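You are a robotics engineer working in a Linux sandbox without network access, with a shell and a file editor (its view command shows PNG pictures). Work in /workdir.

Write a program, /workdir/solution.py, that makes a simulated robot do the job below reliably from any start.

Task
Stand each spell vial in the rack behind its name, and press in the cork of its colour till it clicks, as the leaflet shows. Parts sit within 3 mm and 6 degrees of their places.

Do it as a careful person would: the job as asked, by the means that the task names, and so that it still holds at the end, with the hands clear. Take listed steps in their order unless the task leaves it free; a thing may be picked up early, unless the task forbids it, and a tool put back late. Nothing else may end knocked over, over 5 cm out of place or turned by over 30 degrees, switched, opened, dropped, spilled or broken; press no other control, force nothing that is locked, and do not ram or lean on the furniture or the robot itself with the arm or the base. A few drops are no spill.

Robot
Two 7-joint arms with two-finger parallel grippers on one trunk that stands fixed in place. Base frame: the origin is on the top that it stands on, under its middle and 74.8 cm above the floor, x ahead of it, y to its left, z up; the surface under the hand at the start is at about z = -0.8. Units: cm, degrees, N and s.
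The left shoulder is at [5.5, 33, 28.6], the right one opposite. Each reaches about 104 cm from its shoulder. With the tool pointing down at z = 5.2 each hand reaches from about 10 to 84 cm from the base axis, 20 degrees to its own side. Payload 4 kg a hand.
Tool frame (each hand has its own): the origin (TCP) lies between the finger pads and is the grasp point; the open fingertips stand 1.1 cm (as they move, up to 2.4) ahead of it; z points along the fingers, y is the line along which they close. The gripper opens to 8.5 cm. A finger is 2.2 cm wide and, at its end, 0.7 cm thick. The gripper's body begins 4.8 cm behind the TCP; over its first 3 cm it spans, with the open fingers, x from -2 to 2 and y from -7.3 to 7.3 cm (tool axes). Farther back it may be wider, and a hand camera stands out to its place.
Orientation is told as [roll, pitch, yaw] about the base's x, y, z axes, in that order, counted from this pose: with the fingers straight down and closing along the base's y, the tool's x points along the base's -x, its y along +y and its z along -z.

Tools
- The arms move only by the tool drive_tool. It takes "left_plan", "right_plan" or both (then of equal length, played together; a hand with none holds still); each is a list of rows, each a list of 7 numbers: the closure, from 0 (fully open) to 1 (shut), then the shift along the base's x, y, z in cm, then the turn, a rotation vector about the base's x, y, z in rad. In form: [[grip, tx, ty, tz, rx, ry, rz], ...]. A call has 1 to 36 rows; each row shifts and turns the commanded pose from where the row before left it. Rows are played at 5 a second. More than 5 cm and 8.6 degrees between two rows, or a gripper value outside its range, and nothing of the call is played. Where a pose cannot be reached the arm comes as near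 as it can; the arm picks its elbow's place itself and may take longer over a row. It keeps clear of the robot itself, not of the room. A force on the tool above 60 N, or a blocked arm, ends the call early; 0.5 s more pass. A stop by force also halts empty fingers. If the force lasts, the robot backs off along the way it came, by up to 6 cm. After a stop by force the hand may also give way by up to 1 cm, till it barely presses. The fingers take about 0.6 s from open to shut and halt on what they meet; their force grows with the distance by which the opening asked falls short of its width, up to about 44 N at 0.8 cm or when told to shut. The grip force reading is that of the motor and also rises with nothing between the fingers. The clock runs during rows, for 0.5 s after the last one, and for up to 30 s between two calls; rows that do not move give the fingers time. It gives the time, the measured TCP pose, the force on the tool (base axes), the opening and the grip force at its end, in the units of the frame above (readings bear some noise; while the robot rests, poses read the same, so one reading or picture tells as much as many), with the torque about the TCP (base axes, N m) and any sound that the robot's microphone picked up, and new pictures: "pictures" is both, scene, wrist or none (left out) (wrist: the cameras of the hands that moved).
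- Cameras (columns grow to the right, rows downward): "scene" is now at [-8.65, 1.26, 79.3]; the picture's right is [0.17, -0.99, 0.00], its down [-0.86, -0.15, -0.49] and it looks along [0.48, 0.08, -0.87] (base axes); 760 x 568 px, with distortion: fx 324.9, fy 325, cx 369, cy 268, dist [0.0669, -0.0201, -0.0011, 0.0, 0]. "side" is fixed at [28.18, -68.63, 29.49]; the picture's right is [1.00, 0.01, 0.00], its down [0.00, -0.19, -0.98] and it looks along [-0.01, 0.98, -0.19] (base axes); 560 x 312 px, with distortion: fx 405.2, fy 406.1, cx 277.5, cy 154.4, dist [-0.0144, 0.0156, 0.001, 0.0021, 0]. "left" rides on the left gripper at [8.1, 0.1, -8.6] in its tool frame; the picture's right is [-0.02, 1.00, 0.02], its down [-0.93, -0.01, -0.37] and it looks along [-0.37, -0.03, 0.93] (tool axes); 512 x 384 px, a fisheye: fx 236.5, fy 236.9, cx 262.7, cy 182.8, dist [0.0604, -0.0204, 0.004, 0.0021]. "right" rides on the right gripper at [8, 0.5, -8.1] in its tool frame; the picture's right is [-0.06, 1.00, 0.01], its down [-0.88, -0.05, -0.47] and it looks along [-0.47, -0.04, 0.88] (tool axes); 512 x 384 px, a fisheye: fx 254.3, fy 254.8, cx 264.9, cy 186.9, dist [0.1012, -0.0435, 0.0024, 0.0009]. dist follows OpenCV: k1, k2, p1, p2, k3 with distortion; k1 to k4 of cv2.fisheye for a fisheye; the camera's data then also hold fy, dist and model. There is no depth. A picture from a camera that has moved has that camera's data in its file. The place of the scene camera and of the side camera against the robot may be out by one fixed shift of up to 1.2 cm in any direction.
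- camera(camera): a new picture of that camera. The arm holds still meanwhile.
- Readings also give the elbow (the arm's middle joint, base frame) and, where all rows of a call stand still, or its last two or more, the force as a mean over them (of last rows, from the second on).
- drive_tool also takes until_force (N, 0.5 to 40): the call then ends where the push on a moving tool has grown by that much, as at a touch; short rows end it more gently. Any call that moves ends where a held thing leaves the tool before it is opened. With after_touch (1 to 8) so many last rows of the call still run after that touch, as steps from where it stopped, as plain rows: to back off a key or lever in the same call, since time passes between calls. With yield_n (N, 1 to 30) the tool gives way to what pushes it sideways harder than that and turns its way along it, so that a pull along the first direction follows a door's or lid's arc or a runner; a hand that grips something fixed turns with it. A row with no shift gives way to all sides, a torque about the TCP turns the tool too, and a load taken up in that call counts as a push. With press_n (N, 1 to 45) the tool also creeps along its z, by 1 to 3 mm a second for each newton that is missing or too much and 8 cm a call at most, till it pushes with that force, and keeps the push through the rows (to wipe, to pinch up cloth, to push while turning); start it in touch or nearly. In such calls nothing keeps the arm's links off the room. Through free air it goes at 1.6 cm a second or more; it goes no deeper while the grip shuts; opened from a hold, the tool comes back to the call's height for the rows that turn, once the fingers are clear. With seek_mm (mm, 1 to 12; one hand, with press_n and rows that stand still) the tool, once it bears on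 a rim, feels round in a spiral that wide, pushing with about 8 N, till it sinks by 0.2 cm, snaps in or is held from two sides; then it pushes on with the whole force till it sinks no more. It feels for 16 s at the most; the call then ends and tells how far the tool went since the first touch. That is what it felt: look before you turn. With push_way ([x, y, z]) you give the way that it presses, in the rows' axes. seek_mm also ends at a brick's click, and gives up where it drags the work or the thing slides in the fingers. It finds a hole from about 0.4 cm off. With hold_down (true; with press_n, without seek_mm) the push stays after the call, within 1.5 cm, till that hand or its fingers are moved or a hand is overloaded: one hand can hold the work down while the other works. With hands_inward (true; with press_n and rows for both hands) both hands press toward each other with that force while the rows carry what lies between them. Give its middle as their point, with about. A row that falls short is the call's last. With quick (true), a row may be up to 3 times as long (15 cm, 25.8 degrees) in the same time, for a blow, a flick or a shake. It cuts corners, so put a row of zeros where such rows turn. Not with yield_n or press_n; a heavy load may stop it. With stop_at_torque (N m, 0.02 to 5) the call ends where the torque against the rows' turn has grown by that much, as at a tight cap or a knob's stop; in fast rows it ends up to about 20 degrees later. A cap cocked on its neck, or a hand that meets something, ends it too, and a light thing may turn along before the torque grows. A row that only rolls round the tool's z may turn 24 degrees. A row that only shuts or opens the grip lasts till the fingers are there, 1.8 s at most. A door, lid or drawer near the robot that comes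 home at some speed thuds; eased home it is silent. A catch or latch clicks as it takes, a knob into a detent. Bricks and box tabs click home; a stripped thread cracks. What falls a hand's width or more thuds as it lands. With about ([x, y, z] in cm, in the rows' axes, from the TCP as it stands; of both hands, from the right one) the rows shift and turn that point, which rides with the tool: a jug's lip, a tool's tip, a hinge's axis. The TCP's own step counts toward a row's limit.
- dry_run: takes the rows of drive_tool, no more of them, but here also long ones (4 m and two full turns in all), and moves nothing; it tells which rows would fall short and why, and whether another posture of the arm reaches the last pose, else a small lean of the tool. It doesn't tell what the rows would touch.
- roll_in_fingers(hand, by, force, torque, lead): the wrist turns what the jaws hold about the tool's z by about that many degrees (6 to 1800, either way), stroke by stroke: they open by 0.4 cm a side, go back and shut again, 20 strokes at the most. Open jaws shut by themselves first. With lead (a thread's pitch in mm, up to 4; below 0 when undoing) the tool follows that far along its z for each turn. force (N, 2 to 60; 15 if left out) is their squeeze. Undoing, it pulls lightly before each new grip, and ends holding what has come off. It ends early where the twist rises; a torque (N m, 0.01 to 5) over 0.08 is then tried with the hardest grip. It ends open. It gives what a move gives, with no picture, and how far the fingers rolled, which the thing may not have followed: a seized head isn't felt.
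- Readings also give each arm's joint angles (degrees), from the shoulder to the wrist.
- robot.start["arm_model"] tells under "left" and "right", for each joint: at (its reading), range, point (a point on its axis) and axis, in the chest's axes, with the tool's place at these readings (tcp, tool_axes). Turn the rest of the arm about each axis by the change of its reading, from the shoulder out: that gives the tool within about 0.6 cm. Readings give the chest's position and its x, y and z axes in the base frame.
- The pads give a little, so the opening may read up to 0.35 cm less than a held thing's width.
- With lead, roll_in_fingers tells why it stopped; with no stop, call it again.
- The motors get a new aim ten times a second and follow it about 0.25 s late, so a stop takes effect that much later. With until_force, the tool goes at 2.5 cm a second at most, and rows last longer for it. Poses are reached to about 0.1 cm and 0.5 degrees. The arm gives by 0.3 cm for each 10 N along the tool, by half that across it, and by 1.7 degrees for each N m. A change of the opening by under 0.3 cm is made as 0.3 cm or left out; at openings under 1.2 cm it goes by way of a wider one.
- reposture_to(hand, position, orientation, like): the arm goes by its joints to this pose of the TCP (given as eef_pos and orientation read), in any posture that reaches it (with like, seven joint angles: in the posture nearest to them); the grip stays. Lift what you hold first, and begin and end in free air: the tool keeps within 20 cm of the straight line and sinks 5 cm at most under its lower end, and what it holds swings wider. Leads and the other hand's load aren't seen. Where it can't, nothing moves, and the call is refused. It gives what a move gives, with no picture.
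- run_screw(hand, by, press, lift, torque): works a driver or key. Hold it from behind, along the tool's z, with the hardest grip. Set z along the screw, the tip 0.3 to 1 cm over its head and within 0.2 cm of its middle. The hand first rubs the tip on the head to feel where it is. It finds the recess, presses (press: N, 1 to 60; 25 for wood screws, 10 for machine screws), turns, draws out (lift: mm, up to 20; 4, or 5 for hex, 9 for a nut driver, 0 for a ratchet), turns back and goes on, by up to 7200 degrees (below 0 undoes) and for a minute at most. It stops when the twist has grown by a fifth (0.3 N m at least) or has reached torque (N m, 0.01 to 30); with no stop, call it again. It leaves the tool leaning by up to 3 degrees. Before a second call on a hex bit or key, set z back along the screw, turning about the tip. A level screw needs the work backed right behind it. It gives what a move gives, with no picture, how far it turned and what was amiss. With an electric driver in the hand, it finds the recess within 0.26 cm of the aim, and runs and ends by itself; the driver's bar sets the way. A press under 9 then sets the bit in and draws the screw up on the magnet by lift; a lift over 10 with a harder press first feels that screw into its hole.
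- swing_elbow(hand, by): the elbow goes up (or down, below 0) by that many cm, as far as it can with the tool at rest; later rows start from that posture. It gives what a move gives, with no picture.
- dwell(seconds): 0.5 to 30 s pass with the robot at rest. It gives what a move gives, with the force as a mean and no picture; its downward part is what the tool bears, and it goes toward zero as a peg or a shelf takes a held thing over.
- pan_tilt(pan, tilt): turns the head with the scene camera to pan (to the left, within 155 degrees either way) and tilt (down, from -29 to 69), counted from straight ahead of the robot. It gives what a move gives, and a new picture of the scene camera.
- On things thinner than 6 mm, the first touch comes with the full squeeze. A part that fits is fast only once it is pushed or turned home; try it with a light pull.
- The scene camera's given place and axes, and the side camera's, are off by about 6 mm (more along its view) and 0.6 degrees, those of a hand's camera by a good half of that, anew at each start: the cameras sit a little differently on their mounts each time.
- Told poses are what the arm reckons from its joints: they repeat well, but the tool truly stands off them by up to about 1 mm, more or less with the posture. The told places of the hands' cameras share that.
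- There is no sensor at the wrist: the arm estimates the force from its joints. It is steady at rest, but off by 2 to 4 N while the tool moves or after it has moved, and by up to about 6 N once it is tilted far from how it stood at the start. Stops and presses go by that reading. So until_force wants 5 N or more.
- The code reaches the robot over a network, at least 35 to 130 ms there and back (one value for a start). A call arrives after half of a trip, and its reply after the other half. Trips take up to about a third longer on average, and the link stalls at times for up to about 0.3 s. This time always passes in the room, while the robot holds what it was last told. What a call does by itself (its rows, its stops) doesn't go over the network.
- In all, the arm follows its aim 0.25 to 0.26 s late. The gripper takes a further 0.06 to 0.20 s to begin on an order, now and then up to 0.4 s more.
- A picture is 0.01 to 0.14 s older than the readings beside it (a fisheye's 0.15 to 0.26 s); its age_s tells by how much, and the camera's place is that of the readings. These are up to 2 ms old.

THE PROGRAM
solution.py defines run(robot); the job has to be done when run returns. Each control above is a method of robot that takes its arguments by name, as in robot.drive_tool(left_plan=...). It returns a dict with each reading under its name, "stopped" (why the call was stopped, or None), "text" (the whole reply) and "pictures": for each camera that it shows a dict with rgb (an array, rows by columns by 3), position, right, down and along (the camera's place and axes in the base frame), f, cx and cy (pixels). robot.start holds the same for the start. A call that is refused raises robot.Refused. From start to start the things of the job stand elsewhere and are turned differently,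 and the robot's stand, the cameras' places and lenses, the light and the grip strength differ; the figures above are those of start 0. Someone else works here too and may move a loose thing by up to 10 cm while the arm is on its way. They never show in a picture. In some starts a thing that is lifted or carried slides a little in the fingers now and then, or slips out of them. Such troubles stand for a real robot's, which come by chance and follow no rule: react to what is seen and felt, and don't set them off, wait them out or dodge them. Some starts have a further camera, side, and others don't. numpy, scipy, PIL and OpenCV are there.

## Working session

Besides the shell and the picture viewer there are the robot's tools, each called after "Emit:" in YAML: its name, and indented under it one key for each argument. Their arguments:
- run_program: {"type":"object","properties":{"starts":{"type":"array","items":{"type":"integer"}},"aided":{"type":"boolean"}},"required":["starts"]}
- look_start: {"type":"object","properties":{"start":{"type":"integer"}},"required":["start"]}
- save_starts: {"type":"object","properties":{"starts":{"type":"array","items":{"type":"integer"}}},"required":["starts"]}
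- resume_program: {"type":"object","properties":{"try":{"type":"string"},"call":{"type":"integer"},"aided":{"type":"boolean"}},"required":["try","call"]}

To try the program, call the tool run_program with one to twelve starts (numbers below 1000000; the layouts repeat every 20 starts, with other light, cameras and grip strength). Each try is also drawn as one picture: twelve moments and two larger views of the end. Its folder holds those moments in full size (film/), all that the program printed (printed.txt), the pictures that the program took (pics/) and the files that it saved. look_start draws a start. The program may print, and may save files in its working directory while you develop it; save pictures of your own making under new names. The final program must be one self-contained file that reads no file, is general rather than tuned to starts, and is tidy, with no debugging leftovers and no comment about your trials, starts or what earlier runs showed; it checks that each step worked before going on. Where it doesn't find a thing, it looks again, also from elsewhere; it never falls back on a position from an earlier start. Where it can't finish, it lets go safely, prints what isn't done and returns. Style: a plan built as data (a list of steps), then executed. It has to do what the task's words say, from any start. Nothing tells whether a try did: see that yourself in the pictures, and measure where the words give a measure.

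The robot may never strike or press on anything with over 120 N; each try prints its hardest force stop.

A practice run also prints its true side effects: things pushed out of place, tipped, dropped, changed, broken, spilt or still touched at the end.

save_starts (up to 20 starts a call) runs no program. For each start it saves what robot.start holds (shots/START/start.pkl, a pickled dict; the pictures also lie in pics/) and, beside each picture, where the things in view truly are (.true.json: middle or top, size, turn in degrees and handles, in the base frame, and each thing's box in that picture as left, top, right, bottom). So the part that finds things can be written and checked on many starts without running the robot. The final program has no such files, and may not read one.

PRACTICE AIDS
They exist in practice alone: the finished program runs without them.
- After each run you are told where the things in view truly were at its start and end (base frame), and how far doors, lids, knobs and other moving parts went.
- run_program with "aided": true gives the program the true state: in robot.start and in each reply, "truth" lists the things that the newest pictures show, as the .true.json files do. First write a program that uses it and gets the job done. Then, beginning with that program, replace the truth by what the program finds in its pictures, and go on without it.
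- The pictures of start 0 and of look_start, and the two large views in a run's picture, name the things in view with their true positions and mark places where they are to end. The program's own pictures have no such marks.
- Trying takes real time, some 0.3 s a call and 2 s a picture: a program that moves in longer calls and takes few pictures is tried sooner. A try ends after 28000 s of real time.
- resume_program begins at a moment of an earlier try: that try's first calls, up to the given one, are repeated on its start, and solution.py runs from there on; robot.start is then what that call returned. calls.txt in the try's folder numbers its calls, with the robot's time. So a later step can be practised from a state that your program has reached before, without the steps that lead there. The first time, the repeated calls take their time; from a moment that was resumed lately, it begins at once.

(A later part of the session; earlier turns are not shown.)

```bash
cd /workdir && sed -n 520,1100p solution.py
```

```text
    height, radius, place, up, outward, depth, always, above, aside = edges.T[..., None]
    axes = axes[:, None]
    centres = feet[:, None] + height * axes
    sight = unit(eye - centres)
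    steep = (sight * axes).sum(-1, keepdims=True)
    flat, toward = np.sqrt(1.000001 - steep ** 2), unit(sight - steep * axes)
    off_axis = flat * np.linalg.norm(eye - centres, axis=-1, keepdims=True)
    angle = place * np.pi / 2
    angle = angle - np.arcsin(np.minimum(radius / off_axis, 0.8)) * np.sin(angle)
    radial = np.cos(angle) * toward + np.sin(angle) * np.cross(axes, toward)
    points, inward = centres + radius * radial, unit(up * axes + outward * radial)
    stretch = step / np.sqrt(np.maximum(1 - (inward * sight).sum(-1, keepdims=True) ** 2, 0.06))
    depths = np.array([np.minimum(stretch, depth), np.minimum(2 * stretch, 1.3 * depth), -stretch])
    return points + depths * inward, np.clip(always + above * steep + aside * flat, 0, 1)[..., 0]


def pooled(verdicts):
    """The mean of several pictures' (scores, say); a score that is barely backed counts less."""
    return sum(score * say for score, say in verdicts) / np.hypot(sum(say for _, say in verdicts), 4.0)


def rate(views, kind, names, cores, axes, step=0.25):
    """How well pictures bear out poses of a part, for each name and pose: about 1 for a true one."""
    verdicts = []
    for view in views:
        total, seen, whole = 0, 1e-6, 0
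        probe_step = max(step, 1.3 / view.scale(cores).max())
        for surface, edges in outline(kind).items():
            points, weights = probes(view.place, cores - CORE[kind] * axes, axes, edges, probe_step)
            colours, shown = view.colours(points), weights * view.shows(points[0])
            inside, deeper, outside = np.stack([likeness(colours, surface, name) for name in names], 1)
            plain_step = PLAIN_STEP * (1 - CAMOUFLAGE * outside)
            votes = contrast(colours[0], colours[2], plain_step) * np.maximum(inside, deeper)
            total = total + np.sqrt(shown.sum(-1) * (shown * votes).sum(-1))
            seen, whole = seen + shown.sum(-1), whole + weights.sum(-1)
        share = seen / np.maximum(whole, FEWEST_EDGES)
        verdicts.append(((total / seen) ** 2, view.scale(cores) * np.clip(2 * share - 1, 0, 1)))
    return pooled(verdicts) / FAIR_SCORE[kind]


def ratings(views, part):
    return dict(zip(NAMES, rate(views, part.kind, NAMES, part.core[None], part.axis[None])[:, 0]))


def beliefs(views, part):
    """A part's ratings, with 0 for the names that another one clearly beats."""
    scores = ratings(views, part)
    return {name: score * (score > 0.8 * max(scores.values())) for name, score in scores.items()}


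def all_pairs(cores, axes):
    return np.repeat(cores, len(axes), 0), np.tile(axes, (len(cores), 1))


def refine(views, part, name, reach, ways=LEVEL):
    """Shift a part along some ways to where it fits best; one that lies is also turned."""
    for step in (0.3, 0.1, 0.03):
        shifts = np.array(list(itertools.product(spread(reach, step), repeat=len(ways)))) @ ways
        turns = np.outer(spread(50 * step * part.lies, 25 * step), UP)
        axes = Rotation.from_rotvec(turns, degrees=True).apply(part.axis)
        cores, axes = all_pairs(part.core + shifts, axes)
        scores = rate(views, part.kind, [name], cores, axes, step)[0]
        weights = np.maximum(scores - 0.93 * scores.max(), 0) + 1e-9
        weights *= np.linalg.norm(cores - cores[scores.argmax()], axis=1) < 3.5 * step
        part, reach = Part(part.kind, weights @ cores / weights.sum(), unit(weights @ axes)), 1.4 * step
    return part


def sightings(views, kind, names, spots, lean):
    """Parts that may rest on some of the spots, with a given lean, as the pictures show them."""
    cores = spots + RESTS[kind][lean] * UP
    promise = []
    for view in views:
        colours = view.colours(cores)
        like = np.max([likeness(colours, s, n) for s in outline(kind) for n in names], axis=0)
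        promise.append((read(view.oddness, view.project(cores)) * (0.3 + like),
                        view.scale(cores) * view.shows(cores)))
    (cos, sin, _), (yaws, most) = heading(lean), (range(0, 360, 15), 700) if 0 < lean < 180 else ([0], 3000)
    cores, axes = all_pairs(cores[np.argsort(-pooled(promise))[:most]],
                            [cos * UP + sin * heading(yaw) for yaw in yaws])
    scores, found = rate(views, kind, names, cores, axes, 0.3), []
    while scores.max(initial=0) > 0.3 and len(found) < 2 * len(names) + 2:
        name, best = np.unravel_index(scores.argmax(), scores.shape)
        found.append(refine(views, Part(kind, cores[best], axes[best]), names[name], 0.3))
        scores[:, apart(cores, cores[best]) < 2] = 0
    return found


# ---------------------------------------------------------------- the arms

FULL_GAP, PICK_GAP, RELEASE_GAP = 8.55, 4.6, 3.8
TOUCH_FORCE = 7

# Bends of shoulder, elbow and wrist.
READY_BENDS = (15.0, 85.0, 80.0)    # tool down, higher than the leaflet
TUCKED_BENDS = (0.0, 85.0, 108.0)   # drawn in toward the shoulder
PARKED_BENDS = (0.0, 12.0, 110.0)   # above all that the other arm sweeps
PARKED_INWARD = 40.0

# Shares of the way and of the turn: the hand turns all along, midway, first or last.
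TURN_TIMINGS = [[(0, 0), *corners, (1, 1)] for corners in ([], [(0.5, 0), (0.5, 1)], [(0, 1)], [(1, 0)])]
BULGES = (0, 4, -4, 9, -9)
WIDE_BERTH, NARROW_BERTH = 2.2, 0.7


def tip_length(gap):
    """How far the fingertips stand ahead of the TCP at an opening."""
    return np.sqrt(5.7 ** 2 - (gap / 2 - 0.6) ** 2) - 3.3


def hand_boxes(gap):
    """The hand's outline as rounded boxes (middle, half size, rounding) in the tool frame."""
    tip, pad = tip_length(gap), gap / 2
    finger = [(-1.1, 1.1, pad, pad + 0.9, tip - 1.2, tip, 0),
              (-1.1, 1.1, pad, pad + 1.5, tip - 3.8, tip - 1.2, 0),
              (-1.8, 1.8, pad, pad + 3.3, tip - 5.4, tip - 3.5, 0),
              (-2.0, 2.0, 0, min(pad + 4.3, 7.3), -5.0, tip - 5.4, 0),
              (-2.0, 2.0, 0, max(pad + 3.1, 6.8), -9.0, -5.0, 0)]
    boxes = np.array(finger + [(a, b, -d, -c, e, f, r) for a, b, c, d, e, f, r in finger] + [
        (0, 0, 0, 0, -22, -11, 3.9), (0, 0, 0, 0, -32, -25, 5.2),
        (-5.8, -3, -1.9, 1.9, -11.7, -7.3, 0), (3.5, 10.5, -2.2, 2.2, -12.2, -7.2, 0),
        (3.5, 8.2, -4.7, 4.7, -16, -13.3, 0)])
    low, high = boxes[:, 0:6:2], boxes[:, 1:6:2]
    return (low + high) / 2, (high - low) / 2, boxes[:, 6]


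@dataclass
class Room:
    """What a hand must keep off: spheres (x, y, z, radius) and the table's top."""
    spheres: np.ndarray
    table: float

    def clearance(self, pose, gap, load=None):
        """The least distance from the hand, and from a part that it holds, up to 4 cm."""
        middle, half, rounding = hand_boxes(gap)
        axes = pose.axes
        lowest = pose.pos[2] + middle @ axes[2] - half @ np.abs(axes[2]) - rounding - self.table
        least = min(4.0, 4 * lowest[[0, 1, 5, 6]].min(), np.delete(lowest, [0, 1, 5, 6]).min())
        local, radius = (self.spheres[:, :3] - pose.pos) @ axes, self.spheres[:, 3]
        near = (np.hypot(local[:, 0], local[:, 1]) - radius < 15) & (local[:, 2] - radius < 12)
        if near.any():
            local, radius = local[near, None], radius[near, None]
            outside = np.maximum(np.abs(local - middle) - half, 0)
            least = min(least, (np.linalg.norm(outside, axis=2) - rounding - radius).min())
            if load is not None:
                held = load.spheres()
                reach = np.linalg.norm(local - held[:, :3], axis=2) - held[:, 3] - radius
                least = min(least, reach.min())
        return least

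    def hides(self, target, eye):
        """Whether something stands in the line of sight."""
        sight, offsets = target - eye, self.spheres[:, :3] - eye
        share = np.clip(offsets @ sight / (sight @ sight), 0, 0.9)
        misses = np.linalg.norm(offsets - share[:, None] * sight, axis=1)
        return bool((misses < self.spheres[:, 3] + 0.3 + 0.7 * share).any())


def blend(a, b, share, turn_share=None):
    turn_share = share if turn_share is None else turn_share
    return Pose(a.pos + share * (b.pos - a.pos), a.yaw + turn_share * (b.yaw - a.yaw),
                a.tilt + turn_share * (b.tilt - a.tilt), a.roll + turn_share * (b.roll - a.roll))


def closure(gap):
    return float(np.clip(1 - gap / FULL_GAP, 0, 1))


def row_between(a, b, gap):
    return [closure(gap), *map(float, b.pos - a.pos),
            *map(float, (b.turn * a.turn.inv()).as_rotvec())]


def rows_along(path, gap, stride, swing=8.0):
    """Rows of drive_tool that lead through the poses of a path."""
    rows = []
    for a, b in zip(path, path[1:]):
        b = replace(b, yaw=a.yaw + wrap(b.yaw - a.yaw))
        turn = np.degrees((b.turn * a.turn.inv()).magnitude())
        count = int(max(np.linalg.norm(b.pos - a.pos) / stride, turn / swing)) + 1
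        steps = [blend(a, b, k / count) for k in range(count + 1)]
        rows += [row_between(p, q, gap) for p, q in zip(steps, steps[1:])]
    return rows


def first_rows(rows, most_turn=np.inf, most_sweep=np.inf):
    """As many rows as one call takes, within a turn (rad) and a way that the wrist may sweep."""
    shifts, turns = np.linalg.norm(np.array(rows[:36])[:, 1:].reshape(-1, 2, 3), axis=2).cumsum(0).T
    return rows[:max(1, np.count_nonzero((turns < most_turn) & (shifts + 25 * turns < most_sweep)))]


class Link:
    """The robot, its newest readings and the count of clicks that it has heard."""

    def __init__(self, robot):
        self.robot, self.readings, self.clicks = robot, dict(robot.start), 0

    def call(self, control, **arguments):
        try:
            reply = getattr(self.robot, control)(**arguments)
        except self.robot.Refused as refusal:
            raise Trouble(f"{control} was refused: {refusal}") from None
        self.readings.update(reply)
        self.clicks += any(line.startswith("heard") and ("snap" in line or "click" in line)
                           for line in reply["text"].splitlines())
        return reply


class Arm:
    """One arm: what it reaches with its elbow up, and how it gets there."""

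    def __init__(self, link, hand):
        self.link, self.hand, self.camera = link, hand, Camera()
        self.side = 1 if hand == "left" else -1
        self.model = link.readings["arm_model"][hand]
        self.chest = np.array(link.readings["chest position"])
        points = np.vstack([self.model["point"], self.model["tcp"]]) + self.chest
        self.shoulder = np.append(points[0, :2], points[1, 2])
        self.upper, self.fore, self.wrist = np.linalg.norm(np.diff(points[1::2], axis=0), axis=1)
        self.gap = FULL_GAP         # the opening asked for
        self.load = None            # the part in the fingers, in the tool frame
        self.parked = False

    def reading(self, name):
        return self.link.readings[f"{self.hand}_{name}"]

    @property
    def pose(self):
        roll, tilt, yaw = self.reading("orientation")
        return Pose(np.array(self.reading("eef_pos"), float), yaw, tilt, roll)

    @property
    def grips(self):
        return 2.1 < self.reading("finger_gap") < 3.5

    # -- reach

    def wrist_offset(self, pose):
        return pose.backed(self.wrist).pos - self.shoulder

    def twist(self, pose):
        """The last joint's turn from its stop, 0 to 360 degrees."""
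        return (pose.yaw - bearing(self.wrist_offset(pose))) % 360

    def reach_limits(self, height):
        """How near and how far out the wrist may be at a height above the shoulder."""
        def leg(length, rise):
            return np.sqrt(max(length ** 2 - rise ** 2, 0))

        return max(20, leg(28.2, height), leg(self.fore, self.upper - height) - 3), leg(72, height)

    def elbow_offset(self, wrist):
        """Where the raised elbow is for a place of the wrist, both counted from the shoulder."""
        span = np.linalg.norm(wrist)
        rise = np.arcsin(wrist[2] / span) + np.arccos(
            (self.upper ** 2 + span ** 2 - self.fore ** 2) / (2 * self.upper * span))
        return self.upper * (np.cos(rise) * heading(bearing(wrist)) + np.sin(rise) * UP)

    def strain(self, *poses):
        """How awkward the worst of some poses is for the arm: 0 if easy, infinite if out of reach."""
        worst = 0.0
        for pose in poses:
            offset = self.wrist_offset(pose)
            span, out = np.linalg.norm(offset), np.hypot(offset[0], offset[1])
            near, far = self.reach_limits(offset[2])
            if not near < out < far:
                return np.inf
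            bend = angle_between(offset - self.elbow_offset(offset), pose.axes[:, 2])
            slack = abs(wrap(self.twist(pose)))
            if not 12 < bend < 110 or slack < 12:
                return np.inf
            worst = max(worst, max(33 - span, span - 68, 0) / 4 + max(22 - bend, bend - 100, 0) / 12
                        + max(35 - slack, 0) / 20)
        return worst

    def in_reach(self, pose):
        """The pose, moved in or out if it lies too far from the shoulder or too near it."""
        offset = self.wrist_offset(pose)
        (near, far), out = self.reach_limits(offset[2]), np.hypot(offset[0], offset[1])
        return pose.shifted((np.clip(out, near + 0.8, far - 0.8) - out) * heading(bearing(offset)))

    def crossing(self, a, b, timing, bulge, step):
        """Poses from one to another in steps of about a length, on a way that bulges to one side."""
        sideways = bulge * heading(bearing(b.pos - a.pos) + 90)
        lengths = apart(a.pos, b.pos) + abs(bulge), max(abs(b.yaw - a.yaw), abs(b.tilt - a.tilt)) / 2.2
        yield self.in_reach(a)
        for c, d in zip(np.array(timing), timing[1:]):
            for share, turn_share in np.linspace(c, d, int(max((d - c) * lengths) / step) + 2)[1:]:
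                detour = min(1, 5 * share, 5 - 5 * share) * sideways
                yield self.in_reach(blend(a, b, share, turn_share).shifted(detour))

    def route(self, start, goal, room, gap, load=None, margins=(WIDE_BERTH, NARROW_BERTH)):
        """The lowest clear path, up, across and down, to a goal; None if there is none.

        A narrow way is taken in shorter steps, and so more slowly.
        """
        swept = wrap(bearing(self.wrist_offset(goal)) - bearing(self.wrist_offset(start)))
        goal = replace(goal, yaw=start.yaw + swept + self.twist(goal) - self.twist(start))
        clearance = functools.partial(room.clearance, gap=2 * RADIUS[load.kind] if load else gap, load=load)
        ends, levels = [clearance(start), clearance(goal)], []
        for lift in (0, 1.5, 3, 5, 7, 10, 14, 19, 25):
            pair = [p.raised(max(start.pos[2], goal.pos[2]) + lift - p.pos[2]) for p in (start, goal)]
            if min(map(clearance, pair)) < min(0.3, *ends) - 0.2:
                break
            levels.append(pair)
        for margin, bulge, (a, b), timing in itertools.product(margins, BULGES, levels, TURN_TIMINGS):
            path = []
            for pose in self.crossing(a, b, timing, bulge, 1.55 * margin):
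                near_ends = [end - 0.5 + apart(pose.pos, p.pos) / 3 for end, p in zip(ends, (start, goal))]
                if self.strain(pose) == np.inf or clearance(pose) < min(margin, *near_ends):
                    break
                path.append(pose)
            else:
                return path + [goal]
        return None

    def can_follow(self, path):
        """Ask the robot whether the arm gets along a path."""
        path = [self.pose] + path
        keep = np.unique(np.linspace(0, len(path) - 1, 36).round().astype(int))
        rows = first_rows([row_between(path[i], path[j], self.gap) for i, j in zip(keep, keep[1:])], 12)
        return "fall short" not in self.link.call("dry_run", **{f"{self.hand}_plan": rows})["text"]

    # -- moves

    def still(self, count):
        return [[closure(self.gap)] + [0.0] * 6 for _ in range(count)]

    def play(self, rows, pictures="none", **options):
        """Play rows till they end or are stopped.

        The elbow drifts on the way, so they go in stages: the nearer it is to a wall, the shorter.
        """
        while True:
            outward = (self.reading("elbow") - self.shoulder) @ heading(75 * self.side)
            stage = first_rows(rows, most_sweep=np.clip(10 - outward, 9, 35))
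            plan, rows = {f"{self.hand}_plan": stage}, rows[len(stage):]
            reply = self.link.call("drive_tool", **plan, pictures="none" if rows else pictures, **options)
            if reply["stopped"] or not rows:
                return reply
            self.raise_elbow()

    def raise_elbow(self):
        """Swing the elbow back up if it has sunk to one side."""
        outer_side = heading(bearing(self.wrist_offset(self.pose)) + 90 * self.side)
        if not -12 < (self.reading("elbow") - self.shoulder) @ outer_side < 5:
            with suppress(Trouble):
                self.link.call("swing_elbow", hand=self.hand, by=30)

    def nudge(self, shifts):
        return self.play([[closure(self.gap), *map(float, shift), 0.0, 0.0, 0.0] for shift in shifts])

    def drive(self, path, stride=3.6, rest=0, **options):
        return self.play(rows_along([self.pose] + path, self.gap, stride) + self.still(rest), **options)

    def follow(self, path, **options):
        """Move through poses, and make sure that the hand arrived."""
        reply = self.drive(path, **options)
        if reply["stopped"]:
            raise Trouble(f"the {self.hand} arm was {reply['stopped']}")
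        miss = self.pose.turn * path[-1].turn.inv()
        if np.linalg.norm(self.pose.pos - path[-1].pos) > 0.8 or np.degrees(miss.magnitude()) > 3:
            raise Trouble(f"the {self.hand} arm fell short of its goal")
        return reply

    def look_from(self, path, **options):
        """Follow a path and take a picture, once the hand is at rest at its end."""
        reply = self.follow(path, rest=3, pictures="wrist", **options)
        view, pose = View(reply["pictures"][self.hand], self.camera), self.pose
        corners = np.array(list(itertools.product((-1, 1), repeat=3)))
        middles, halves, _ = hand_boxes(self.reading("finger_gap"))
        for middle, half in zip(middles, halves):
            if middle[2] > -5:
                view.hide(pose.pos + (middle + corners * half) @ pose.axes.T)
        return view

    def way_to(self, goal, room):
        path = self.route(self.pose, goal, room, self.gap, self.load)
        if path is None:
            raise Trouble(f"the {self.hand} arm has no clear way to its goal")
        return path

    def touch(self, path):
        """Go slowly along a path till something is touched; tells whether it was."""
        return bool(self.drive(path, stride=0.3, until_force=TOUCH_FORCE)["stopped"])

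    def set_gap(self, gap):
        self.gap = gap
        self.play(self.still(2))

    def fold(self, azimuth, bends):
        """Go by the joints to an elbow-up posture in the upright plane of an azimuth."""
        joints = [float(-self.side * azimuth), bends[0], 0.0, bends[1], 0.0, bends[2], 130.0]
        place = np.array(self.model["tcp"])
        axes = Rotation.from_matrix(np.transpose(self.model["tool_axes"]) * [-1, 1, -1])
        for k in reversed(range(7)):
            point, axis = np.array(self.model["point"][k]), unit(np.array(self.model["axis"][k]))
            turn = Rotation.from_rotvec(axis * (joints[k] - self.model["at"][k]), degrees=True)
            place, axes = point + turn.apply(place - point), turn * axes
        reply = self.link.call("reposture_to", hand=self.hand, position=(place + self.chest).tolist(),
                               orientation=axes.as_euler("xyz", degrees=True).tolist(), like=joints)
        if reply["stopped"]:
            raise Trouble(f"the {self.hand} arm was {reply['stopped']}")
        self.parked = bends == PARKED_BENDS

    def park(self):
        """Rise clear of the work and fold up."""
        if self.parked:
            return
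        if self.pose.pos[2] < 28:
            offset = self.wrist_offset(self.pose)
            inward = min(58 - np.hypot(offset[0], offset[1]), 0) * heading(bearing(offset))
            self.drive([self.in_reach(self.pose.raised(30 - self.pose.pos[2]).shifted(inward))])
        for bends in (TUCKED_BENDS, PARKED_BENDS):
            self.fold(-self.side * PARKED_INWARD, bends)

    def get_ready(self, place):
        """Unfold toward a place, if parked."""
        if self.parked:
            self.fold(-self.side * PARKED_INWARD, TUCKED_BENDS)
            self.fold(bearing(place - self.shoulder), READY_BENDS)
        self.raise_elbow()


def body_spheres(arms):
    """The columns of both arms and the head's mast, with the margin that the robot keeps."""
    columns = [(*arm.shoulder[:2], z, 5.8 if z < 20 else 7.5) for arm in arms for z in range(0, 60, 3)]
    foot = [(0, 0, 0, 6.5), (0, 0, 3, 6.3)] + [(x, y, 9, 1.9) for x in (0, 2, 4, 6) for y in (-1.3, 1.3)]
    mast = [(-0.25 * (z - 10), 0, z, 3.5) for z in range(10, 60, 3)]
    return np.array(columns + foot + mast, float)


# ---------------------------------------------------------------- what is known of the work

FAINT, LIKELY, SURE = 0.42, 0.55, 0.75     # ratings of a part
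ELBOW_ROOM = 9.0                # free room taken for granted beside the kit and the robot
FINGER_ROOM = 3.5               # and beside a part that has been moved
KIT_REACH, SHOVE = 36.0, 12.0   # how far a part is expected from the rack, and from where it was


class Bench:
    """The rack, the leaflet and the parts, as the pictures last showed them."""

    def __init__(self, rack, leaflet, body):
        self.rack, self.leaflet, self.body = rack, leaflet, body
        self.hole_u = {}            # name: where along the rack its hole is
        self.loose = {}             # item: where it rests on the table
        self.last_seen = {}         # item: where to begin looking for it
        self.first_score = {}       # item: how clearly it showed when it was first found
        self.evidence = {}          # item: the best views of it as it rests
        self.letdowns = defaultdict(list)       # item: places where it turned out not to be
        self.seated, self.clicked = set(), set()
        self.tried_grasps = []
        self.upset = False          # whether anything may have fallen
        self.sides = np.array([-1.0, 1.0]) * (LEAFLET_HALF + ELBOW_ROOM)
        self.make_room(np.vstack([body[:, :3], rack.at([-RACK_HALF[0], RACK_HALF[0]], 0)]), ELBOW_ROOM)

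    @property
    def table(self):
        return self.rack.origin[2] - RACK_HEIGHT

    def seat(self, item):
        """Where a part belongs."""
        foot = -SINK["vial"] + (HEIGHT["vial"] - SINK["cork"] if item.kind == "cork" else 0)
        return Part(item.kind, self.rack.at(self.hole_u[item.name], HOLE_V, foot + CORE[item.kind]))

    def on_table(self, part):
        return part.ground < self.table + RACK_HEIGHT / 2

    def touches_rack(self, part):
        axis = part.at(np.linspace(0, HEIGHT[part.kind], 9))
        return KDTree(rack_spheres(self.rack)[:, :3]).query(axis)[0].min() < RADIUS[part.kind] + 1.3

    def knows(self, item):
        return item in self.loose or item in self.seated

    def note(self, item, part, views):
        self.loose[item], self.last_seen[item] = part, part.core
        self.evidence[item] = sorted(views, key=lambda view: -ratings([view], part)[item.name])[:3]

    def forget(self, item, place):
        """A part that has been handled is somewhere near a place, with any lean."""
        self.loose.pop(item, None)
        self.seated.discard(item)
        self.clicked.discard(item)
        self.last_seen[item], self.upset = place, True

    def let_down(self, item):
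        """A loose part turned out not to be where it was thought to be."""
        self.last_seen[item] = self.loose.pop(item).core
        self.letdowns[item].append(self.last_seen[item])

    def things(self, *but):
        """Spheres for all that stands on the table, but for some items."""
        parts = {**self.loose, **{item: self.seat(item) for item in self.seated}}
        return np.vstack([self.body, rack_spheres(self.rack), leaflet_spheres(self.leaflet)]
                         + [part.spheres() for item, part in parts.items() if item not in but])

    def footings(self, *but):
        """The things' spheres that are near the table's top."""
        things = self.things(*but)
        return things[things[:, 2] < self.table + 12]

    def room(self, *but):
        """The things, and as huge spheres the walls that may stand beside and behind them."""
        walls = self.leaflet.at([*(self.sides + [-1e4, 1e4]), 0], [0, 0, LEAFLET_DEPTH + 1e4])
        return Room(np.vstack([self.things(*but), spheres_at(walls, 1e4)]), self.table)

    def wall_distance(self, places):
        """How near some places come to the walls beside the things."""
        across, _ = self.leaflet.local(places)
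        return min(across.min() - self.sides[0], self.sides[1] - across.max())

    def free_spots(self, middle, reach, cell, margin, *but):
        """Points of the table near a place that lie a margin away from all things, and how far."""
        spots = Frame(np.append(middle[:2], self.table), 0).at(
            *np.meshgrid(spread(reach, cell), spread(reach, cell))).reshape(-1, 3)
        things = self.footings(*but)
        distances, nearest = KDTree(things[:, :2]).query(spots[:, :2])
        free, (u, v) = distances - things[nearest, 3], self.leaflet.local(spots)
        keep = (free > margin) & (v < LEAFLET_DEPTH * (np.abs(u) > LEAFLET_HALF))
        return spots[keep], free[keep]

    def learn(self, views):
        """From the hands' first pictures: the cameras' errors, the rack, its order and the parts."""
        overviews = list({id(view.camera): view for view in reversed(views)}.values())
        _, rack = spot_rack(overviews[0], self.rack, 12, range(-30, 31, 2))
        rack, counts = fit_rack(views, rack, (0.9, 0.7, 0.5, 0.3, 0.2, 0.15),
                                [view.camera for view in overviews])
        if np.percentile(counts, 25) < 90:
            raise Trouble("the pictures of the rack do not agree")
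        for view in overviews:
            between_holes = rack.at(*np.meshgrid(HOLE_U[1:] - 2.5, HOLE_V + spread(1.5, 0.5)))
            grey = np.median(read(view.raw, view.project(between_holes)), axis=(0, 1))
            view.camera.gains = grey.mean() / grey
        self.rack, self.hole_u = rack, read_order(views, rack)
        near = Frame(np.append(self.leaflet.origin[:2], self.table), self.leaflet.yaw)
        _, self.leaflet = spot_leaflet(views, near, 3.2, range(-5, 6), 0.4)
        self.search(VIALS + CORKS, views, rack.at(0, -10), 42, LIKELY)

    def make_room(self, places, margin):
        """Take the room as free only beside what is known to stand in it."""
        across, _ = self.leaflet.local(places)
        self.sides = np.array([min(self.sides[0], across.min() - margin),
                               max(self.sides[1], across.max() + margin)])

    def search(self, items, views, middle, reach, least, on_rack=False):
        """Look for items round a place, on the table or on the rack's top, and note what is found.

        What has been seen before may since have tipped. Each find is blanked out of the
        pictures before the next is judged, lest it pass for another part behind it.
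        """
        items, things, parts = list(items), self.things(*items), []
        if on_rack:
            spots = self.rack.at(*np.meshgrid(*(spread(half, 0.45) for half in RACK_HALF))).reshape(-1, 3)
            spots, things = spots[apart(spots, middle) < reach], things[things[:, 2] > self.rack.origin[2]]
        else:
            spots, _ = self.free_spots(middle, reach, 0.45, 0.8, *items)
        views, leans = [view.without(things) for view in views], UNPROPPED if on_rack else RESTS
        for kind, lean in ((kind, lean) for kind in leans for lean in leans[kind]):
            names = [i.name for i in items if i.kind == kind and (lean == 0 or i in self.last_seen)]
            if names and len(spots):
                parts += sightings(views, kind, names, spots, lean)
        while items and parts:
            score, item, part = self.best_match(items, parts, views)
            items.remove(item)
            if score > min(least, 0.85 * self.first_score.get(item, 1)):
                as_laid_out = item not in self.last_seen and score > SURE
                self.make_room(part.core, ELBOW_ROOM if as_laid_out else FINGER_ROOM)
                self.note(item, part, views)
                self.first_score.setdefault(item, score)
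                parts = [other for other in parts if apart(other.core, part.core) > 2.4]
                views = [view.without(part.spheres()) for view in views]

    def best_match(self, items, parts, views):
        """The surest (score, item, part) in the best pairing of items and sighted parts."""
        scores = np.array([[rated[item.name] * self.trust(item, part) * (item.kind == part.kind)
                            for item in items] for part in parts for rated in [beliefs(views, part)]])
        row, column = max(zip(*linear_sum_assignment(-scores ** 2)), key=lambda pair: scores[pair])
        return scores[row, column], items[column], parts[row]
```

```bash
cd /workdir && sed -n 1100,1641p solution.py
```

```text
    def trust(self, item, part):
        """A sighting counts less if the part would have tipped or strayed, or was not there before."""
        if part.lean not in UNPROPPED[part.kind] and not self.touches_rack(part):
            return 0.0
        tipped = item in self.loose and part.lean != self.loose[item].lean
        uncaused = part.lean != 0 and not self.upset
        strayed = apart(part.core, self.rack.origin) - KIT_REACH
        if item in self.last_seen:
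            strayed = min(strayed, apart(part.core, self.last_seen[item]) - SHOVE)
        letdowns = sum(apart(place, part.core) < 1.5 for place in self.letdowns[item])
        return 0.9 ** (tipped + uncaused + max(strayed, 0) / 2 + letdowns)

    def trace(self, item, views, middle, reach, least):
        """Seek a lost part on the table; then in its seat, if it was lost there; then on the rack."""
        self.search([other for other in VIALS + CORKS if not self.knows(other)], views, middle, reach, least)
        if self.knows(item) or item not in self.last_seen:
            return
        if apart(self.last_seen[item], self.seat(item).core) < 4 and self.shows_seated(item, views, least):
            self.seated.add(item)
        else:
            self.search([item], views, self.rack.origin, 20, SURE, on_rack=True)

    def refresh(self, item, view):
        """See from above a part whether it has tipped, and whether any near it have been moved."""
        place, on_rack = self.loose[item].core, not self.on_table(self.loose[item])
        self.search([item], self.evidence[item] + [view], place, 2, SURE, on_rack)
        unseen = [other for other, part in self.loose.items()
                  if apart(part.core, place) < 20 and beliefs([view], part)[other.name] < FAINT]
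        self.search([other for other in unseen if other != item], [view], place, 9, SURE)

    def confirm(self, item, views, reach):
        """Measure a loose part anew; the last picture with a clear sight of it has to show it."""
        part, room = self.loose[item], self.room(item)
        views = [view for view in views if not room.hides(part.core, view.place)]
        if views:
            part = refine(views, part, item.name, reach)
            if beliefs(views[-1:], part)[item.name] < FAINT:
                self.let_down(item)
                raise Trouble(f"{title(item)} is not where it was")
        self.loose[item] = part
        return part

    def shows_seated(self, item, views, least):
        part = refine(views, self.seat(item), item.name, 0.3)
        return beliefs(views, part)[item.name] > least

    def track_rack(self, view):
        """Measure the rack anew; where its edges are not as expected, see if it was moved."""
        rack, (count,) = fit_rack([view], self.rack, (0.4, 0.25, 0.15))
        if count < 60:
            _, moved = spot_rack(view, self.rack, 12, range(-44, 45, 2))
            moved, (other_count,) = fit_rack([view], moved, (0.5, 0.3, 0.15))
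            if other_count > count + 25:
                rack, count = moved, other_count
        if count >= 45:
            self.rack = rack


# ---------------------------------------------------------------- how to take and put a part

GRIP_DEPTH, OFF_CENTRE, HOVER, LIFT = 1.4, 0.7, 7.0, 3.2


def grasp_pose(part, yaw, tilt):
    """The fingers hold a part at its core, with their tips clear of what it rests on."""
    pose = Pose(part.core, yaw, tilt).backed(GRIP_DEPTH)
    return above(pose, part.ground)


def above(pose, ground):
    """The pose, raised if need be till gripping fingertips clear the ground."""
    lowest = pose.pos[2] + tip_length(2.5) * pose.axes[2, 2] - 1.1 * abs(pose.axes[2, 0])
    return pose.raised(max(ground + 0.3 - lowest, 0))


def crosswise(pose, part):
    """Whether the fingers meet a part's ends: such a grip only serves to bring it into the open."""
    return abs(part.axis @ pose.axes[:, 1]) > 0.2


def resting_tilts(load):
    """For each lean at which the part in the hand can be put down, the hand's tilt."""
    tilts = np.arange(-57.0, 58.0)
    rises = np.sin(np.radians(tilts)) * load.axis[0] - np.cos(np.radians(tilts)) * load.axis[2]
    leans = np.degrees(np.arccos(np.clip(rises, -1, 1)))
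    best = {lean: np.argmin(np.abs(leans - lean) + np.abs(tilts) / 20) for lean in UNPROPPED[load.kind]}
    return {lean: tilts[k] for lean, k in best.items() if abs(leans[k] - lean) < 3}


def pose_cost(bench, arm, pose, room, gap, keenness):
    """How poor a pose is for taking or leaving a part; the camera best faces the rack's names."""
    strain = arm.strain(pose, pose.backed(HOVER), pose.raised(HOVER))
    if strain == np.inf:
        return strain
    free = min(room.clearance(p, gap) for p in (pose, pose.backed(3), pose.backed(HOVER), pose.raised(4)))
    elbows = arm.shoulder + [arm.elbow_offset(arm.wrist_offset(p)) for p in (pose, pose.backed(HOVER))]
    drift = 0.4 * max(abs(pose.tilt) - 20, 0)       # of the elbow, when the hand is much tilted
    free = min(free, (bench.wall_distance(elbows) - ELBOW_ROOM - drift) / 4 + 0.4)
    askew = abs(wrap(pose.yaw - bench.rack.yaw - 90))
    return strain + 3 * max(1.2 - free, 0) + keenness * askew if free > 0.3 else np.inf


def grasps(bench, arm, item):
    """Options (cost, pose) for taking a loose part: the best few of each tilt, off centre if need be."""
    part, room = bench.loose[item], bench.room(item)
    failed = [pose for pose in bench.tried_grasps if apart(pose.pos, part.core) < 2]

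    def cost(pose):
        repeats = sum(abs(wrap(pose.yaw - old.yaw)) < 30 for old in failed)
        blind = sum(room.hides(part.core, p.eye) for p in (pose, pose.backed(HOVER)))
        return (pose_cost(bench, arm, pose, room, PICK_GAP, 0.01) + abs(pose.tilt) / 15
                + 1.5 * repeats + 0.6 * blind ** 2 + 3 * crosswise(pose, part))

    def options(offset):
        for tilt in (0, 15, -15, 25, -25, 35, -35, 42, -42) + ((48, -48, 55, -55) if part.lean else ()):
            spacing = 8 if not part.lies else 15 if item in CORKS and abs(tilt) < 20 else 180
            poses = [grasp_pose(part, yaw, tilt).shifted(offset * heading(yaw))
                     for yaw in bearing(part.axis) + np.arange(0, 360, spacing)]
            yield from by_cost((cost(pose) + 4 * abs(offset), pose) for pose in poses)[:4]

    return list(options(0)) or [*options(OFF_CENTRE), *options(-OFF_CENTRE)]


def seatings(bench, arm, item, load):
    """Options (cost, pose) in which the hand has its load in its seat."""
    tilt, room = resting_tilts(load).get(0, 90), bench.room(item, Item(item.name, "vial"))
    poses = [Pose(np.zeros(3), yaw, tilt).bringing(load, bench.seat(item).core)
             for yaw in range(0, 360, 12) if abs(tilt) < 28]
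    return by_cost((pose_cost(bench, arm, pose, room, RELEASE_GAP, 0.02), pose) for pose in poses)[:4]


def stopovers(bench, arms, lean, arm, item, load):
    """Options (cost, pose) for putting a load down with some lean, where it is handy to take again."""
    room, front, tilt = bench.room(item), bench.rack.at(0, -10), resting_tilts(load).get(lean)
    if tilt is None:
        return []
    spots, free = bench.free_spots(front, 27, 3.0, 2.5, item)
    on_table = Delaunay(bench.footings(item)[:, :2]).find_simplex(spots[:, :2]) >= 0
    costs = np.where(on_table, np.maximum(7 - free, 0) / 2 + apart(spots, front) / 15, np.inf)

    def way_down(spot, yaw):
        pose = Pose(spot, yaw, tilt).bringing(load, spot + RESTS[load.kind][lean] * UP)
        part, pose = pose.to_base(load), above(pose, bench.table)
        cost = pose_cost(bench, arm, pose, room, PICK_GAP, 0)
        if cost == np.inf or room.clearance(pose, PICK_GAP, load) < 0.3:
            return np.inf, pose
        retakes = ([grasp_pose(part, bearing(part.axis), 42)] if lean else
                   [grasp_pose(part, bench.rack.yaw + turn, 0) for turn in (0, 90, 180)])
        cost += min(pose_cost(bench, taker, grasp, room, PICK_GAP, 0) for taker in arms for grasp in retakes)
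        return cost, pose

    return by_cost((spot_cost + cost, pose) for spot_cost, spot in by_cost(zip(costs, spots))[:30:3]
                   for cost, pose in by_cost(way_down(spot, yaw) for yaw in range(0, 360, 30))[:2])[:6]


def transfers(bench, arms, item):
    """Ways (arm, path) to bring a standing part to its seat, else to a stopover, the best first.

    A path begins above the part, with the grasp as its second pose.
    """
    part, room = bench.loose[item], bench.room(item)
    takes = by_cost((cost + 0.8 * arm.parked, arm, pose)
                    for arm in arms for cost, pose in grasps(bench, arm, item))

    def options(endings):
        known = {}
        for cost, arm, grasp in takes:
            load = grasp.to_tool(part)
            hold = arm, *load.axis.round(2)
            if hold not in known:
                known[hold] = endings(arm, item, load)
            if known[hold]:
                yield cost + known[hold][0][0], arm, grasp, known[hold]

    goals = [functools.partial(stopovers, bench, arms, lean) for lean in UNPROPPED[item.kind]]
    if part.lean == 0 and bench.on_table(part):
        goals.insert(0, functools.partial(seatings, bench))
    for pending in map(options, goals):
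        while batch := by_cost(itertools.islice(pending, 12)):
            for _, arm, grasp, ends in batch:
                routes = (arm.route(grasp.raised(LIFT), end.raised(SINK[item.kind] + LIFT), room, 0,
                                    grasp.to_tool(part), margins=[2 * NARROW_BERTH]) for _, end in ends)
                if carry := next(filter(None, routes), None):
                    yield arm, [grasp.backed(HOVER), grasp] + carry


# ---------------------------------------------------------------- the steps

# Where a hand looks at the rack from: toward its own side, back, height, turn and tilt.
RACK_VIEWPOINTS = [(-10, -3, 22, 10, 0), (2, -6, 20, 20, 22), (-4, 0, 11, 70, 0),
                   (-8, -3, 19, 140, 0), (2, -2, 10, 15, -18)]
# Places (u, v) by the rack from above which a missing part is sought.
LOOKOUTS = [(0, -12), (-20, -8), (20, -8), (-20, 7), (20, 7), (-7, 6), (7, 6),
            (-16, -24), (16, -24), (36, -4)]
SIDES = [(-12, 0), (12, 0), (0, 11)]    # and such places round where it was last seen
HEAD_TURNS = [(0, 62), (25, 58), (-25, 58), (0, 45)]
FIRM_PRESS, GENTLE_PRESS = 52, 12   # on a cork that sits straight, and on one that does not
COCKED = 0.6                        # how much too high such a one stands


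class Job:
    """The steps of the plan. Each does nothing if its work is done, and raises Trouble if it fails."""

    def __init__(self, robot):
        self.link = Link(robot)
        self.arms = [Arm(self.link, hand) for hand in ("right", "left")]
        self.arm = self.arms[0]     # the arm at work; the other one stays parked
        self.bench = None
        self.surveyed = False

    def survey(self, _):
        """Find the rack, the leaflet and all parts, and learn how the hands' cameras sit."""
        if self.surveyed:
            return
        with suppress(Trouble):
            self.arms[0].park()
        for arm in reversed(self.arms):
            arm.park()
        self.bench = Bench(*self.look_round(), body_spheres(self.arms))
        self.bench.learn([view for arm in self.arms for view in self.look_at_rack(arm)])
        self.surveyed = True
        for item in VIALS + CORKS:
            with suppress(Trouble):
                self.find(item)

    def fit(self, item):
        """Stand a vial in its hole, or put a cork into its vial's mouth."""
        if not self.surveyed or (item in CORKS and Item(item.name, "vial") not in self.bench.seated):
            return
        for _ in range(5):
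            self.find(item)
            if item in self.bench.seated:
                return
            part = self.pick(item)
            stood = part.lean == 0 and self.bench.on_table(part)
            ends = seatings(self.bench, self.arm, item, self.arm.load) if stood else []
            if ends:
                self.insert(item, ends)
            else:
                self.put_down(item)
        raise Trouble(f"{title(item)} cannot be taken so that it goes into its place")

    def press(self, cork):
        """Press a cork with the shut fingers till it clicks; one that sits cocked has to be fitted anew."""
        bench = self.bench
        if not self.surveyed or cork not in bench.seated or cork in bench.clicked:
            return

        def on_top(yaw):
            return Pose(bench.seat(cork).at(HEIGHT["cork"] + tip_length(0)), yaw)

        room = bench.room()
        options = by_cost((pose_cost(bench, arm, on_top(yaw).raised(1.5), room, 0, 0.02) + 2 * arm.parked,
                           arm, on_top(yaw)) for arm in self.arms for yaw in range(0, 360, 12))
        path, view = self.approach(((arm, [top.raised(4), top]) for _, arm, top in options), PICK_GAP)
        self.check_seated(cork, view)
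        arm, top, clicks = self.arm, on_top(path[0].yaw), self.link.clicks
        arm.set_gap(0)
        arm.follow([top.raised(1.5)])
        if not arm.touch([top.raised(1), top.raised(-1)]):
            bench.forget(cork, top.pos)
            raise Trouble(f"the fingers did not meet {title(cork)}")
        pushed, proud = np.zeros(3), 0.0
        while self.link.clicks == clicks and pushed[2] > -4:
            force, proud = np.array(arm.reading("contact_force")), arm.pose.pos[2] - top.pos[2]
            if force[2] > (GENTLE_PRESS if proud > COCKED else FIRM_PRESS):
                break
            push = np.append(0.02 * force[:2], -0.35 if force[2] < 35 else -0.22)
            pushed += push
            if arm.nudge([push / 2] * 2)["stopped"]:
                break
        arm.nudge([-pushed / 3] * 3 + [2 * UP])
        if self.link.clicks == clicks:
            if proud > COCKED:
                bench.forget(cork, top.pos)
                bench.note(cork, Part("cork", bench.seat(cork).core + proud / 2 * UP), [view])
            raise Trouble(f"{title(cork)} did not click")
        bench.clicked.add(cork)

    def inspect(self, _):
        """See that every cork that was pressed in is still in its place."""
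        if not self.surveyed:
            return
        views = [self.look_at(self.bench.rack.at(u, 0, 2)) for u in (-7, 7)]
        self.bench.track_rack(views[-1])
        for cork in sorted(self.bench.clicked):
            if not any(self.bench.shows_seated(cork, [view], LIKELY) for view in views):
                self.check_seated(cork, self.look_at(self.bench.seat(cork).core - 6 * UP))

    # -- getting about and looking

    def use(self, arm):
        for other in self.arms:
            if other is not arm:
                other.park()
        self.arm = arm
        arm.get_ready(self.bench.rack.origin)

    def approach(self, options, gap):
        """Go to the start of the first (arm, path) that can be followed; gives that path and a view.

        If there is none, an empty arm folds up, so that the next try begins from a fresh posture.
        """
        fresh = self.arm.parked
        for arm, path in itertools.islice(options, 40):
            self.use(arm)
            way = arm.route(arm.pose, path[0], self.bench.room(), gap, arm.load)
            if way and arm.can_follow(way + path[1:]):
                arm.gap = gap
                return path, arm.look_from(way)
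        if self.arm.load is None:
            self.arm.park()
        raise (DeadEnd if fresh else Trouble)("no arm has a clear way there")

    def look_round(self):
        """The rack's and the leaflet's frames, as the head sees them."""
        for pan, tilt in HEAD_TURNS:
            view = View(self.link.call("pan_tilt", pan=pan, tilt=tilt)["pictures"]["scene"], Camera())
            ahead = Frame(np.array([35, 0, RACK_HEIGHT]), -90)
            rack_score, rack = spot_rack(view, ahead, 35, range(-180, 180, 3))
            behind = Frame(rack.at(0, 16, -RACK_HEIGHT), rack.yaw)
            leaflet_score, leaflet = spot_leaflet([view], behind, 16, range(-30, 31, 3), 0.7)
            if rack_score > 0.48 and leaflet_score > 0.33:
                return rack, leaflet
        raise Trouble("the rack and its leaflet are not to be seen")

    def look_at_rack(self, arm):
        views, rack, room = [], self.bench.rack, self.bench.room()
        for u, v, height, turn, tilt in RACK_VIEWPOINTS:
            place = rack.at(u * arm.side, v, height)
            poses = [arm.in_reach(Pose(place, rack.yaw + 90 + arm.side * (turn + more), tilt * share))
                     for more in range(0, 61, 15) for share in (1, 0.5)]
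            options = ((arm, [pose]) for pose in poses
                       if arm.strain(pose) < 1.5 and room.clearance(pose, FULL_GAP) > 3)
            with suppress(Trouble):
                views.append(self.approach(options, FULL_GAP)[1])
        if len(views) < 3:
            raise Trouble(f"the {arm.hand} hand cannot look at the rack from enough sides")
        return views

    def look_at(self, place):
        """A view of a place from above, by whichever hand gets there best."""
        options, room = [], self.bench.room()
        for arm, yaw, height in itertools.product(self.arms, range(0, 360, 20), (12.5, 16, 23)):
            wanted = Pose(place + height * UP - 4 * heading(yaw), yaw)
            pose = arm.in_reach(wanted)
            if room.clearance(pose, FULL_GAP) > 2.5:
                askew = abs(wrap(yaw - self.bench.rack.yaw - 90))
                cost = arm.strain(pose) + 1.5 * arm.parked + height / 10 + askew / 90
                cost += apart(pose.pos, wanted.pos) / 4 + 2 * room.hides(place, pose.eye)
                options.append((cost, arm, pose))
        return self.approach(((arm, [pose]) for _, arm, pose in by_cost(options)), FULL_GAP)[1]

    def find(self, item):
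        """If a part's place is not known, look for it: first where it was last, then all round."""
        bench, views = self.bench, []
        places = [bench.rack.at(u, v) for u, v in LOOKOUTS]
        if item in bench.last_seen:
            last = Frame(bench.last_seen[item], bench.rack.yaw)
            places = [last.at(u, v) for u, v in SIDES] + sorted(places, key=lambda p: apart(p, last.origin))
        for place in places:
            if bench.knows(item):
                return
            with suppress(Trouble):
                views.append(self.look_at(np.append(place[:2], bench.table)))
                bench.track_rack(views[-1])
                if len(views) >= len(SIDES):
                    bench.trace(item, views, place, 22, SURE)
        if views and not bench.knows(item):
            bench.trace(item, views, bench.rack.at(0, -10), 45, LIKELY)
        if not bench.knows(item):
            raise DeadEnd(f"{title(item)} is not to be found")

    def check_seated(self, item, view, least=FAINT):
        self.bench.track_rack(view)
        if not self.bench.shows_seated(item, [view], least):
            self.bench.forget(item, self.bench.seat(item).core)
            raise Trouble(f"{title(item)} does not show in its place")

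    # -- handling a part

    def pick(self, item):
        """Take a loose part, checking on the way down that it is still there; tells how it rested."""
        bench = self.bench
        path, from_above = self.approach(transfers(bench, self.arms, item), PICK_GAP)
        arm, planned, expected = self.arm, path[1], bench.loose[item]
        bench.tried_grasps.append(planned)
        bench.refresh(item, from_above)
        part = bench.confirm(item, [from_above], 1.2)
        if angle_between(part.axis, expected.axis) > 22:
            raise Trouble(f"{title(item)} does not lie as it seemed to")
        swerve = part.lies * wrap(bearing(part.axis) - bearing(expected.axis))
        grasp = replace(planned, yaw=planned.yaw + swerve).bringing(planned.to_tool(expected), part.core)
        if bench.room(item).clearance(grasp, PICK_GAP) < 0.1:
            raise Trouble(f"there is no room for the fingers at {title(item)}")
        close_up = arm.look_from([grasp.backed(HOVER - 1.5), grasp], stride=0.5, until_force=10)
        rough, part = crosswise(grasp, part), bench.confirm(item, [from_above, close_up], 0.3)
        arm.set_gap(0)
        if not arm.grips:
            bench.let_down(item)
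            raise Trouble(f"the fingers missed {title(item)}")
        if arm.reading("finger_gap") > 2 * RADIUS[item.kind] + 0.13 and not rough:
            bench.forget(item, part.core)
            raise Trouble(f"{title(item)} is askew in the fingers")
        held = arm.pose.to_tool(bench.loose.pop(item))
        arm.load = Part(item.kind, held.core * [1, 0, 1], unit(held.axis * [1, rough, 1]))
        arm.follow([arm.pose.raised(LIFT)], stride=1.5)
        return part

    def check_load(self, item, view):
        """See that the part is still held; gives how far it seems to have slid down in the fingers."""
        arm = self.arm
        if not arm.grips:
            raise Trouble(f"{title(item)} has left the fingers")
        view = copy.copy(view)
        view.clear = np.ones_like(view.clear)
        held, most = arm.pose.to_base(arm.load), 0.4 * HEIGHT[item.kind]
        slid = refine([view], replace(held, core=held.core - most / 2 * UP), item.name, most / 2, UP[None])
        was, now = (ratings([view], part)[item.name] for part in (held, slid))
        slide = held.core[2] - slid.core[2]
        return slide if 0.25 < slide < most and now > max(1.2 * was, LIKELY) else 0.0

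    def carry(self, item, ends):
        """Bring the load above the first of some (cost, pose) that can be reached.

        Gives that pose, and how far the load has slid.
        """
        options = ((self.arm, [end.raised(SINK[item.kind] + LIFT), end]) for _, end in ends)
        path, view = self.approach(options, 0)
        slide = self.check_load(item, view)
        self.bench.track_rack(view)
        return path[1], slide

    def insert(self, item, ends):
        """Lower the load into its seat by sight and touch, let go, and see that it stays."""
        arm, bench, sink = self.arm, self.bench, SINK[item.kind]
        (end, slide), clicks = self.carry(item, ends), self.link.clicks

        def home():
            return end.bringing(arm.load, bench.seat(item).core)

        def height():
            return arm.pose.pos[2] - home().pos[2]

        for _ in range(3):
            aim = home().raised(sink + slide + 1)
            view = arm.look_from(arm.way_to(aim, bench.room()), stride=1.0, until_force=10)
            slide = self.check_load(item, view)
            bench.track_rack(view)
            if apart(aim.pos, home().pos) > 0.8:
                continue
            touched = arm.touch([home().raised(height() - 0.4), home().raised(-0.8)])
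            if touched and height() > sink - 0.55 and arm.grips:
                arm.play(arm.still(3), press_n=10, seek_mm=5, push_way=[0, 0, -1])
            if touched and height() < max(sink - 0.55, slide + 0.4):
                break
            arm.drive([arm.pose.raised(sink + slide + 2 - height())], stride=1.0)
        else:
            raise Trouble(f"{title(item)} does not go into its place")
        felt_right = abs(height() - slide) < 0.5
        view = self.let_go(RELEASE_GAP, lambda: bench.seated.add(item))
        if self.link.clicks > clicks and item in CORKS:
            bench.clicked.add(item)
        self.check_seated(item, view, FAINT if felt_right else SURE)

    def put_down(self, item):
        """Set the load on a free spot of the table."""
        arm, bench = self.arm, self.bench
        self.carry(item, (end for lean in UNPROPPED[item.kind]
                          for end in stopovers(bench, self.arms, lean, arm, item, arm.load)))
        part = arm.pose.to_base(arm.load)
        if not arm.touch([arm.pose.raised(bench.table - part.ground - 0.8)]):
            raise Trouble("the table was not felt")
        self.let_go(PICK_GAP, lambda: bench.forget(item, part.core))

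    def let_go(self, gap, note):
        """Open the fingers, note where the part is, and draw back; gives a view from there."""
        self.arm.set_gap(gap)
        self.arm.load = None
        note()
        return self.arm.look_from([self.arm.pose.backed(HOVER)])

    def recover(self, item):
        """After trouble: put down what is still held, note what was lost, and get the hand clear."""
        arm = self.arm
        if arm.parked or self.bench is None:
            return
        if arm.load is not None:
            self.link.call("dwell", seconds=1.0)
            if arm.grips:
                with suppress(Trouble):
                    self.put_down(item)
        if arm.load is not None:
            if arm.grips:
                arm.touch([arm.pose.raised(self.bench.table - arm.pose.pos[2])])
            self.bench.forget(item, arm.pose.pos)
            arm.load = None
        arm.set_gap(max(arm.gap, RELEASE_GAP))
        if arm.pose.pos[2] < self.bench.table + 9:
            arm.drive([arm.pose.backed(HOVER)])

    def undone(self):
        if not self.surveyed:
            return ["the kit was not found"]
        return ([f"{title(item)} is not in its place" for item in VIALS + CORKS
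                 if item not in self.bench.seated]
                + [f"{title(cork)} has not clicked" for cork in CORKS if cork not in self.bench.clicked])


# ---------------------------------------------------------------- the plan

PLAN = ([("survey", None)]
        + [("fit", vial) for vial in VIALS]
        + [(action, cork) for cork in CORKS for action in ("fit", "press")]
        + [("inspect", None)])
TRIES, ROUNDS = 6, 2


def execute(job, action, item):
    for _ in range(TRIES):
        try:
            getattr(job, action)(item)
            return
        except Trouble as trouble:
            print(f"{action}: {trouble}")
            with suppress(Trouble):
                job.recover(item)
            if isinstance(trouble, DeadEnd):
                return


def run(robot):
    job = Job(robot)
    for _ in range(ROUNDS):
        for action, item in PLAN:
            execute(job, action, item)
        if not job.undone():
            break
    with suppress(Trouble):
        job.arm.park()
    print("Not done: " + "; ".join(job.undone()) if job.undone() else "All vials stand corked in the rack.")
```

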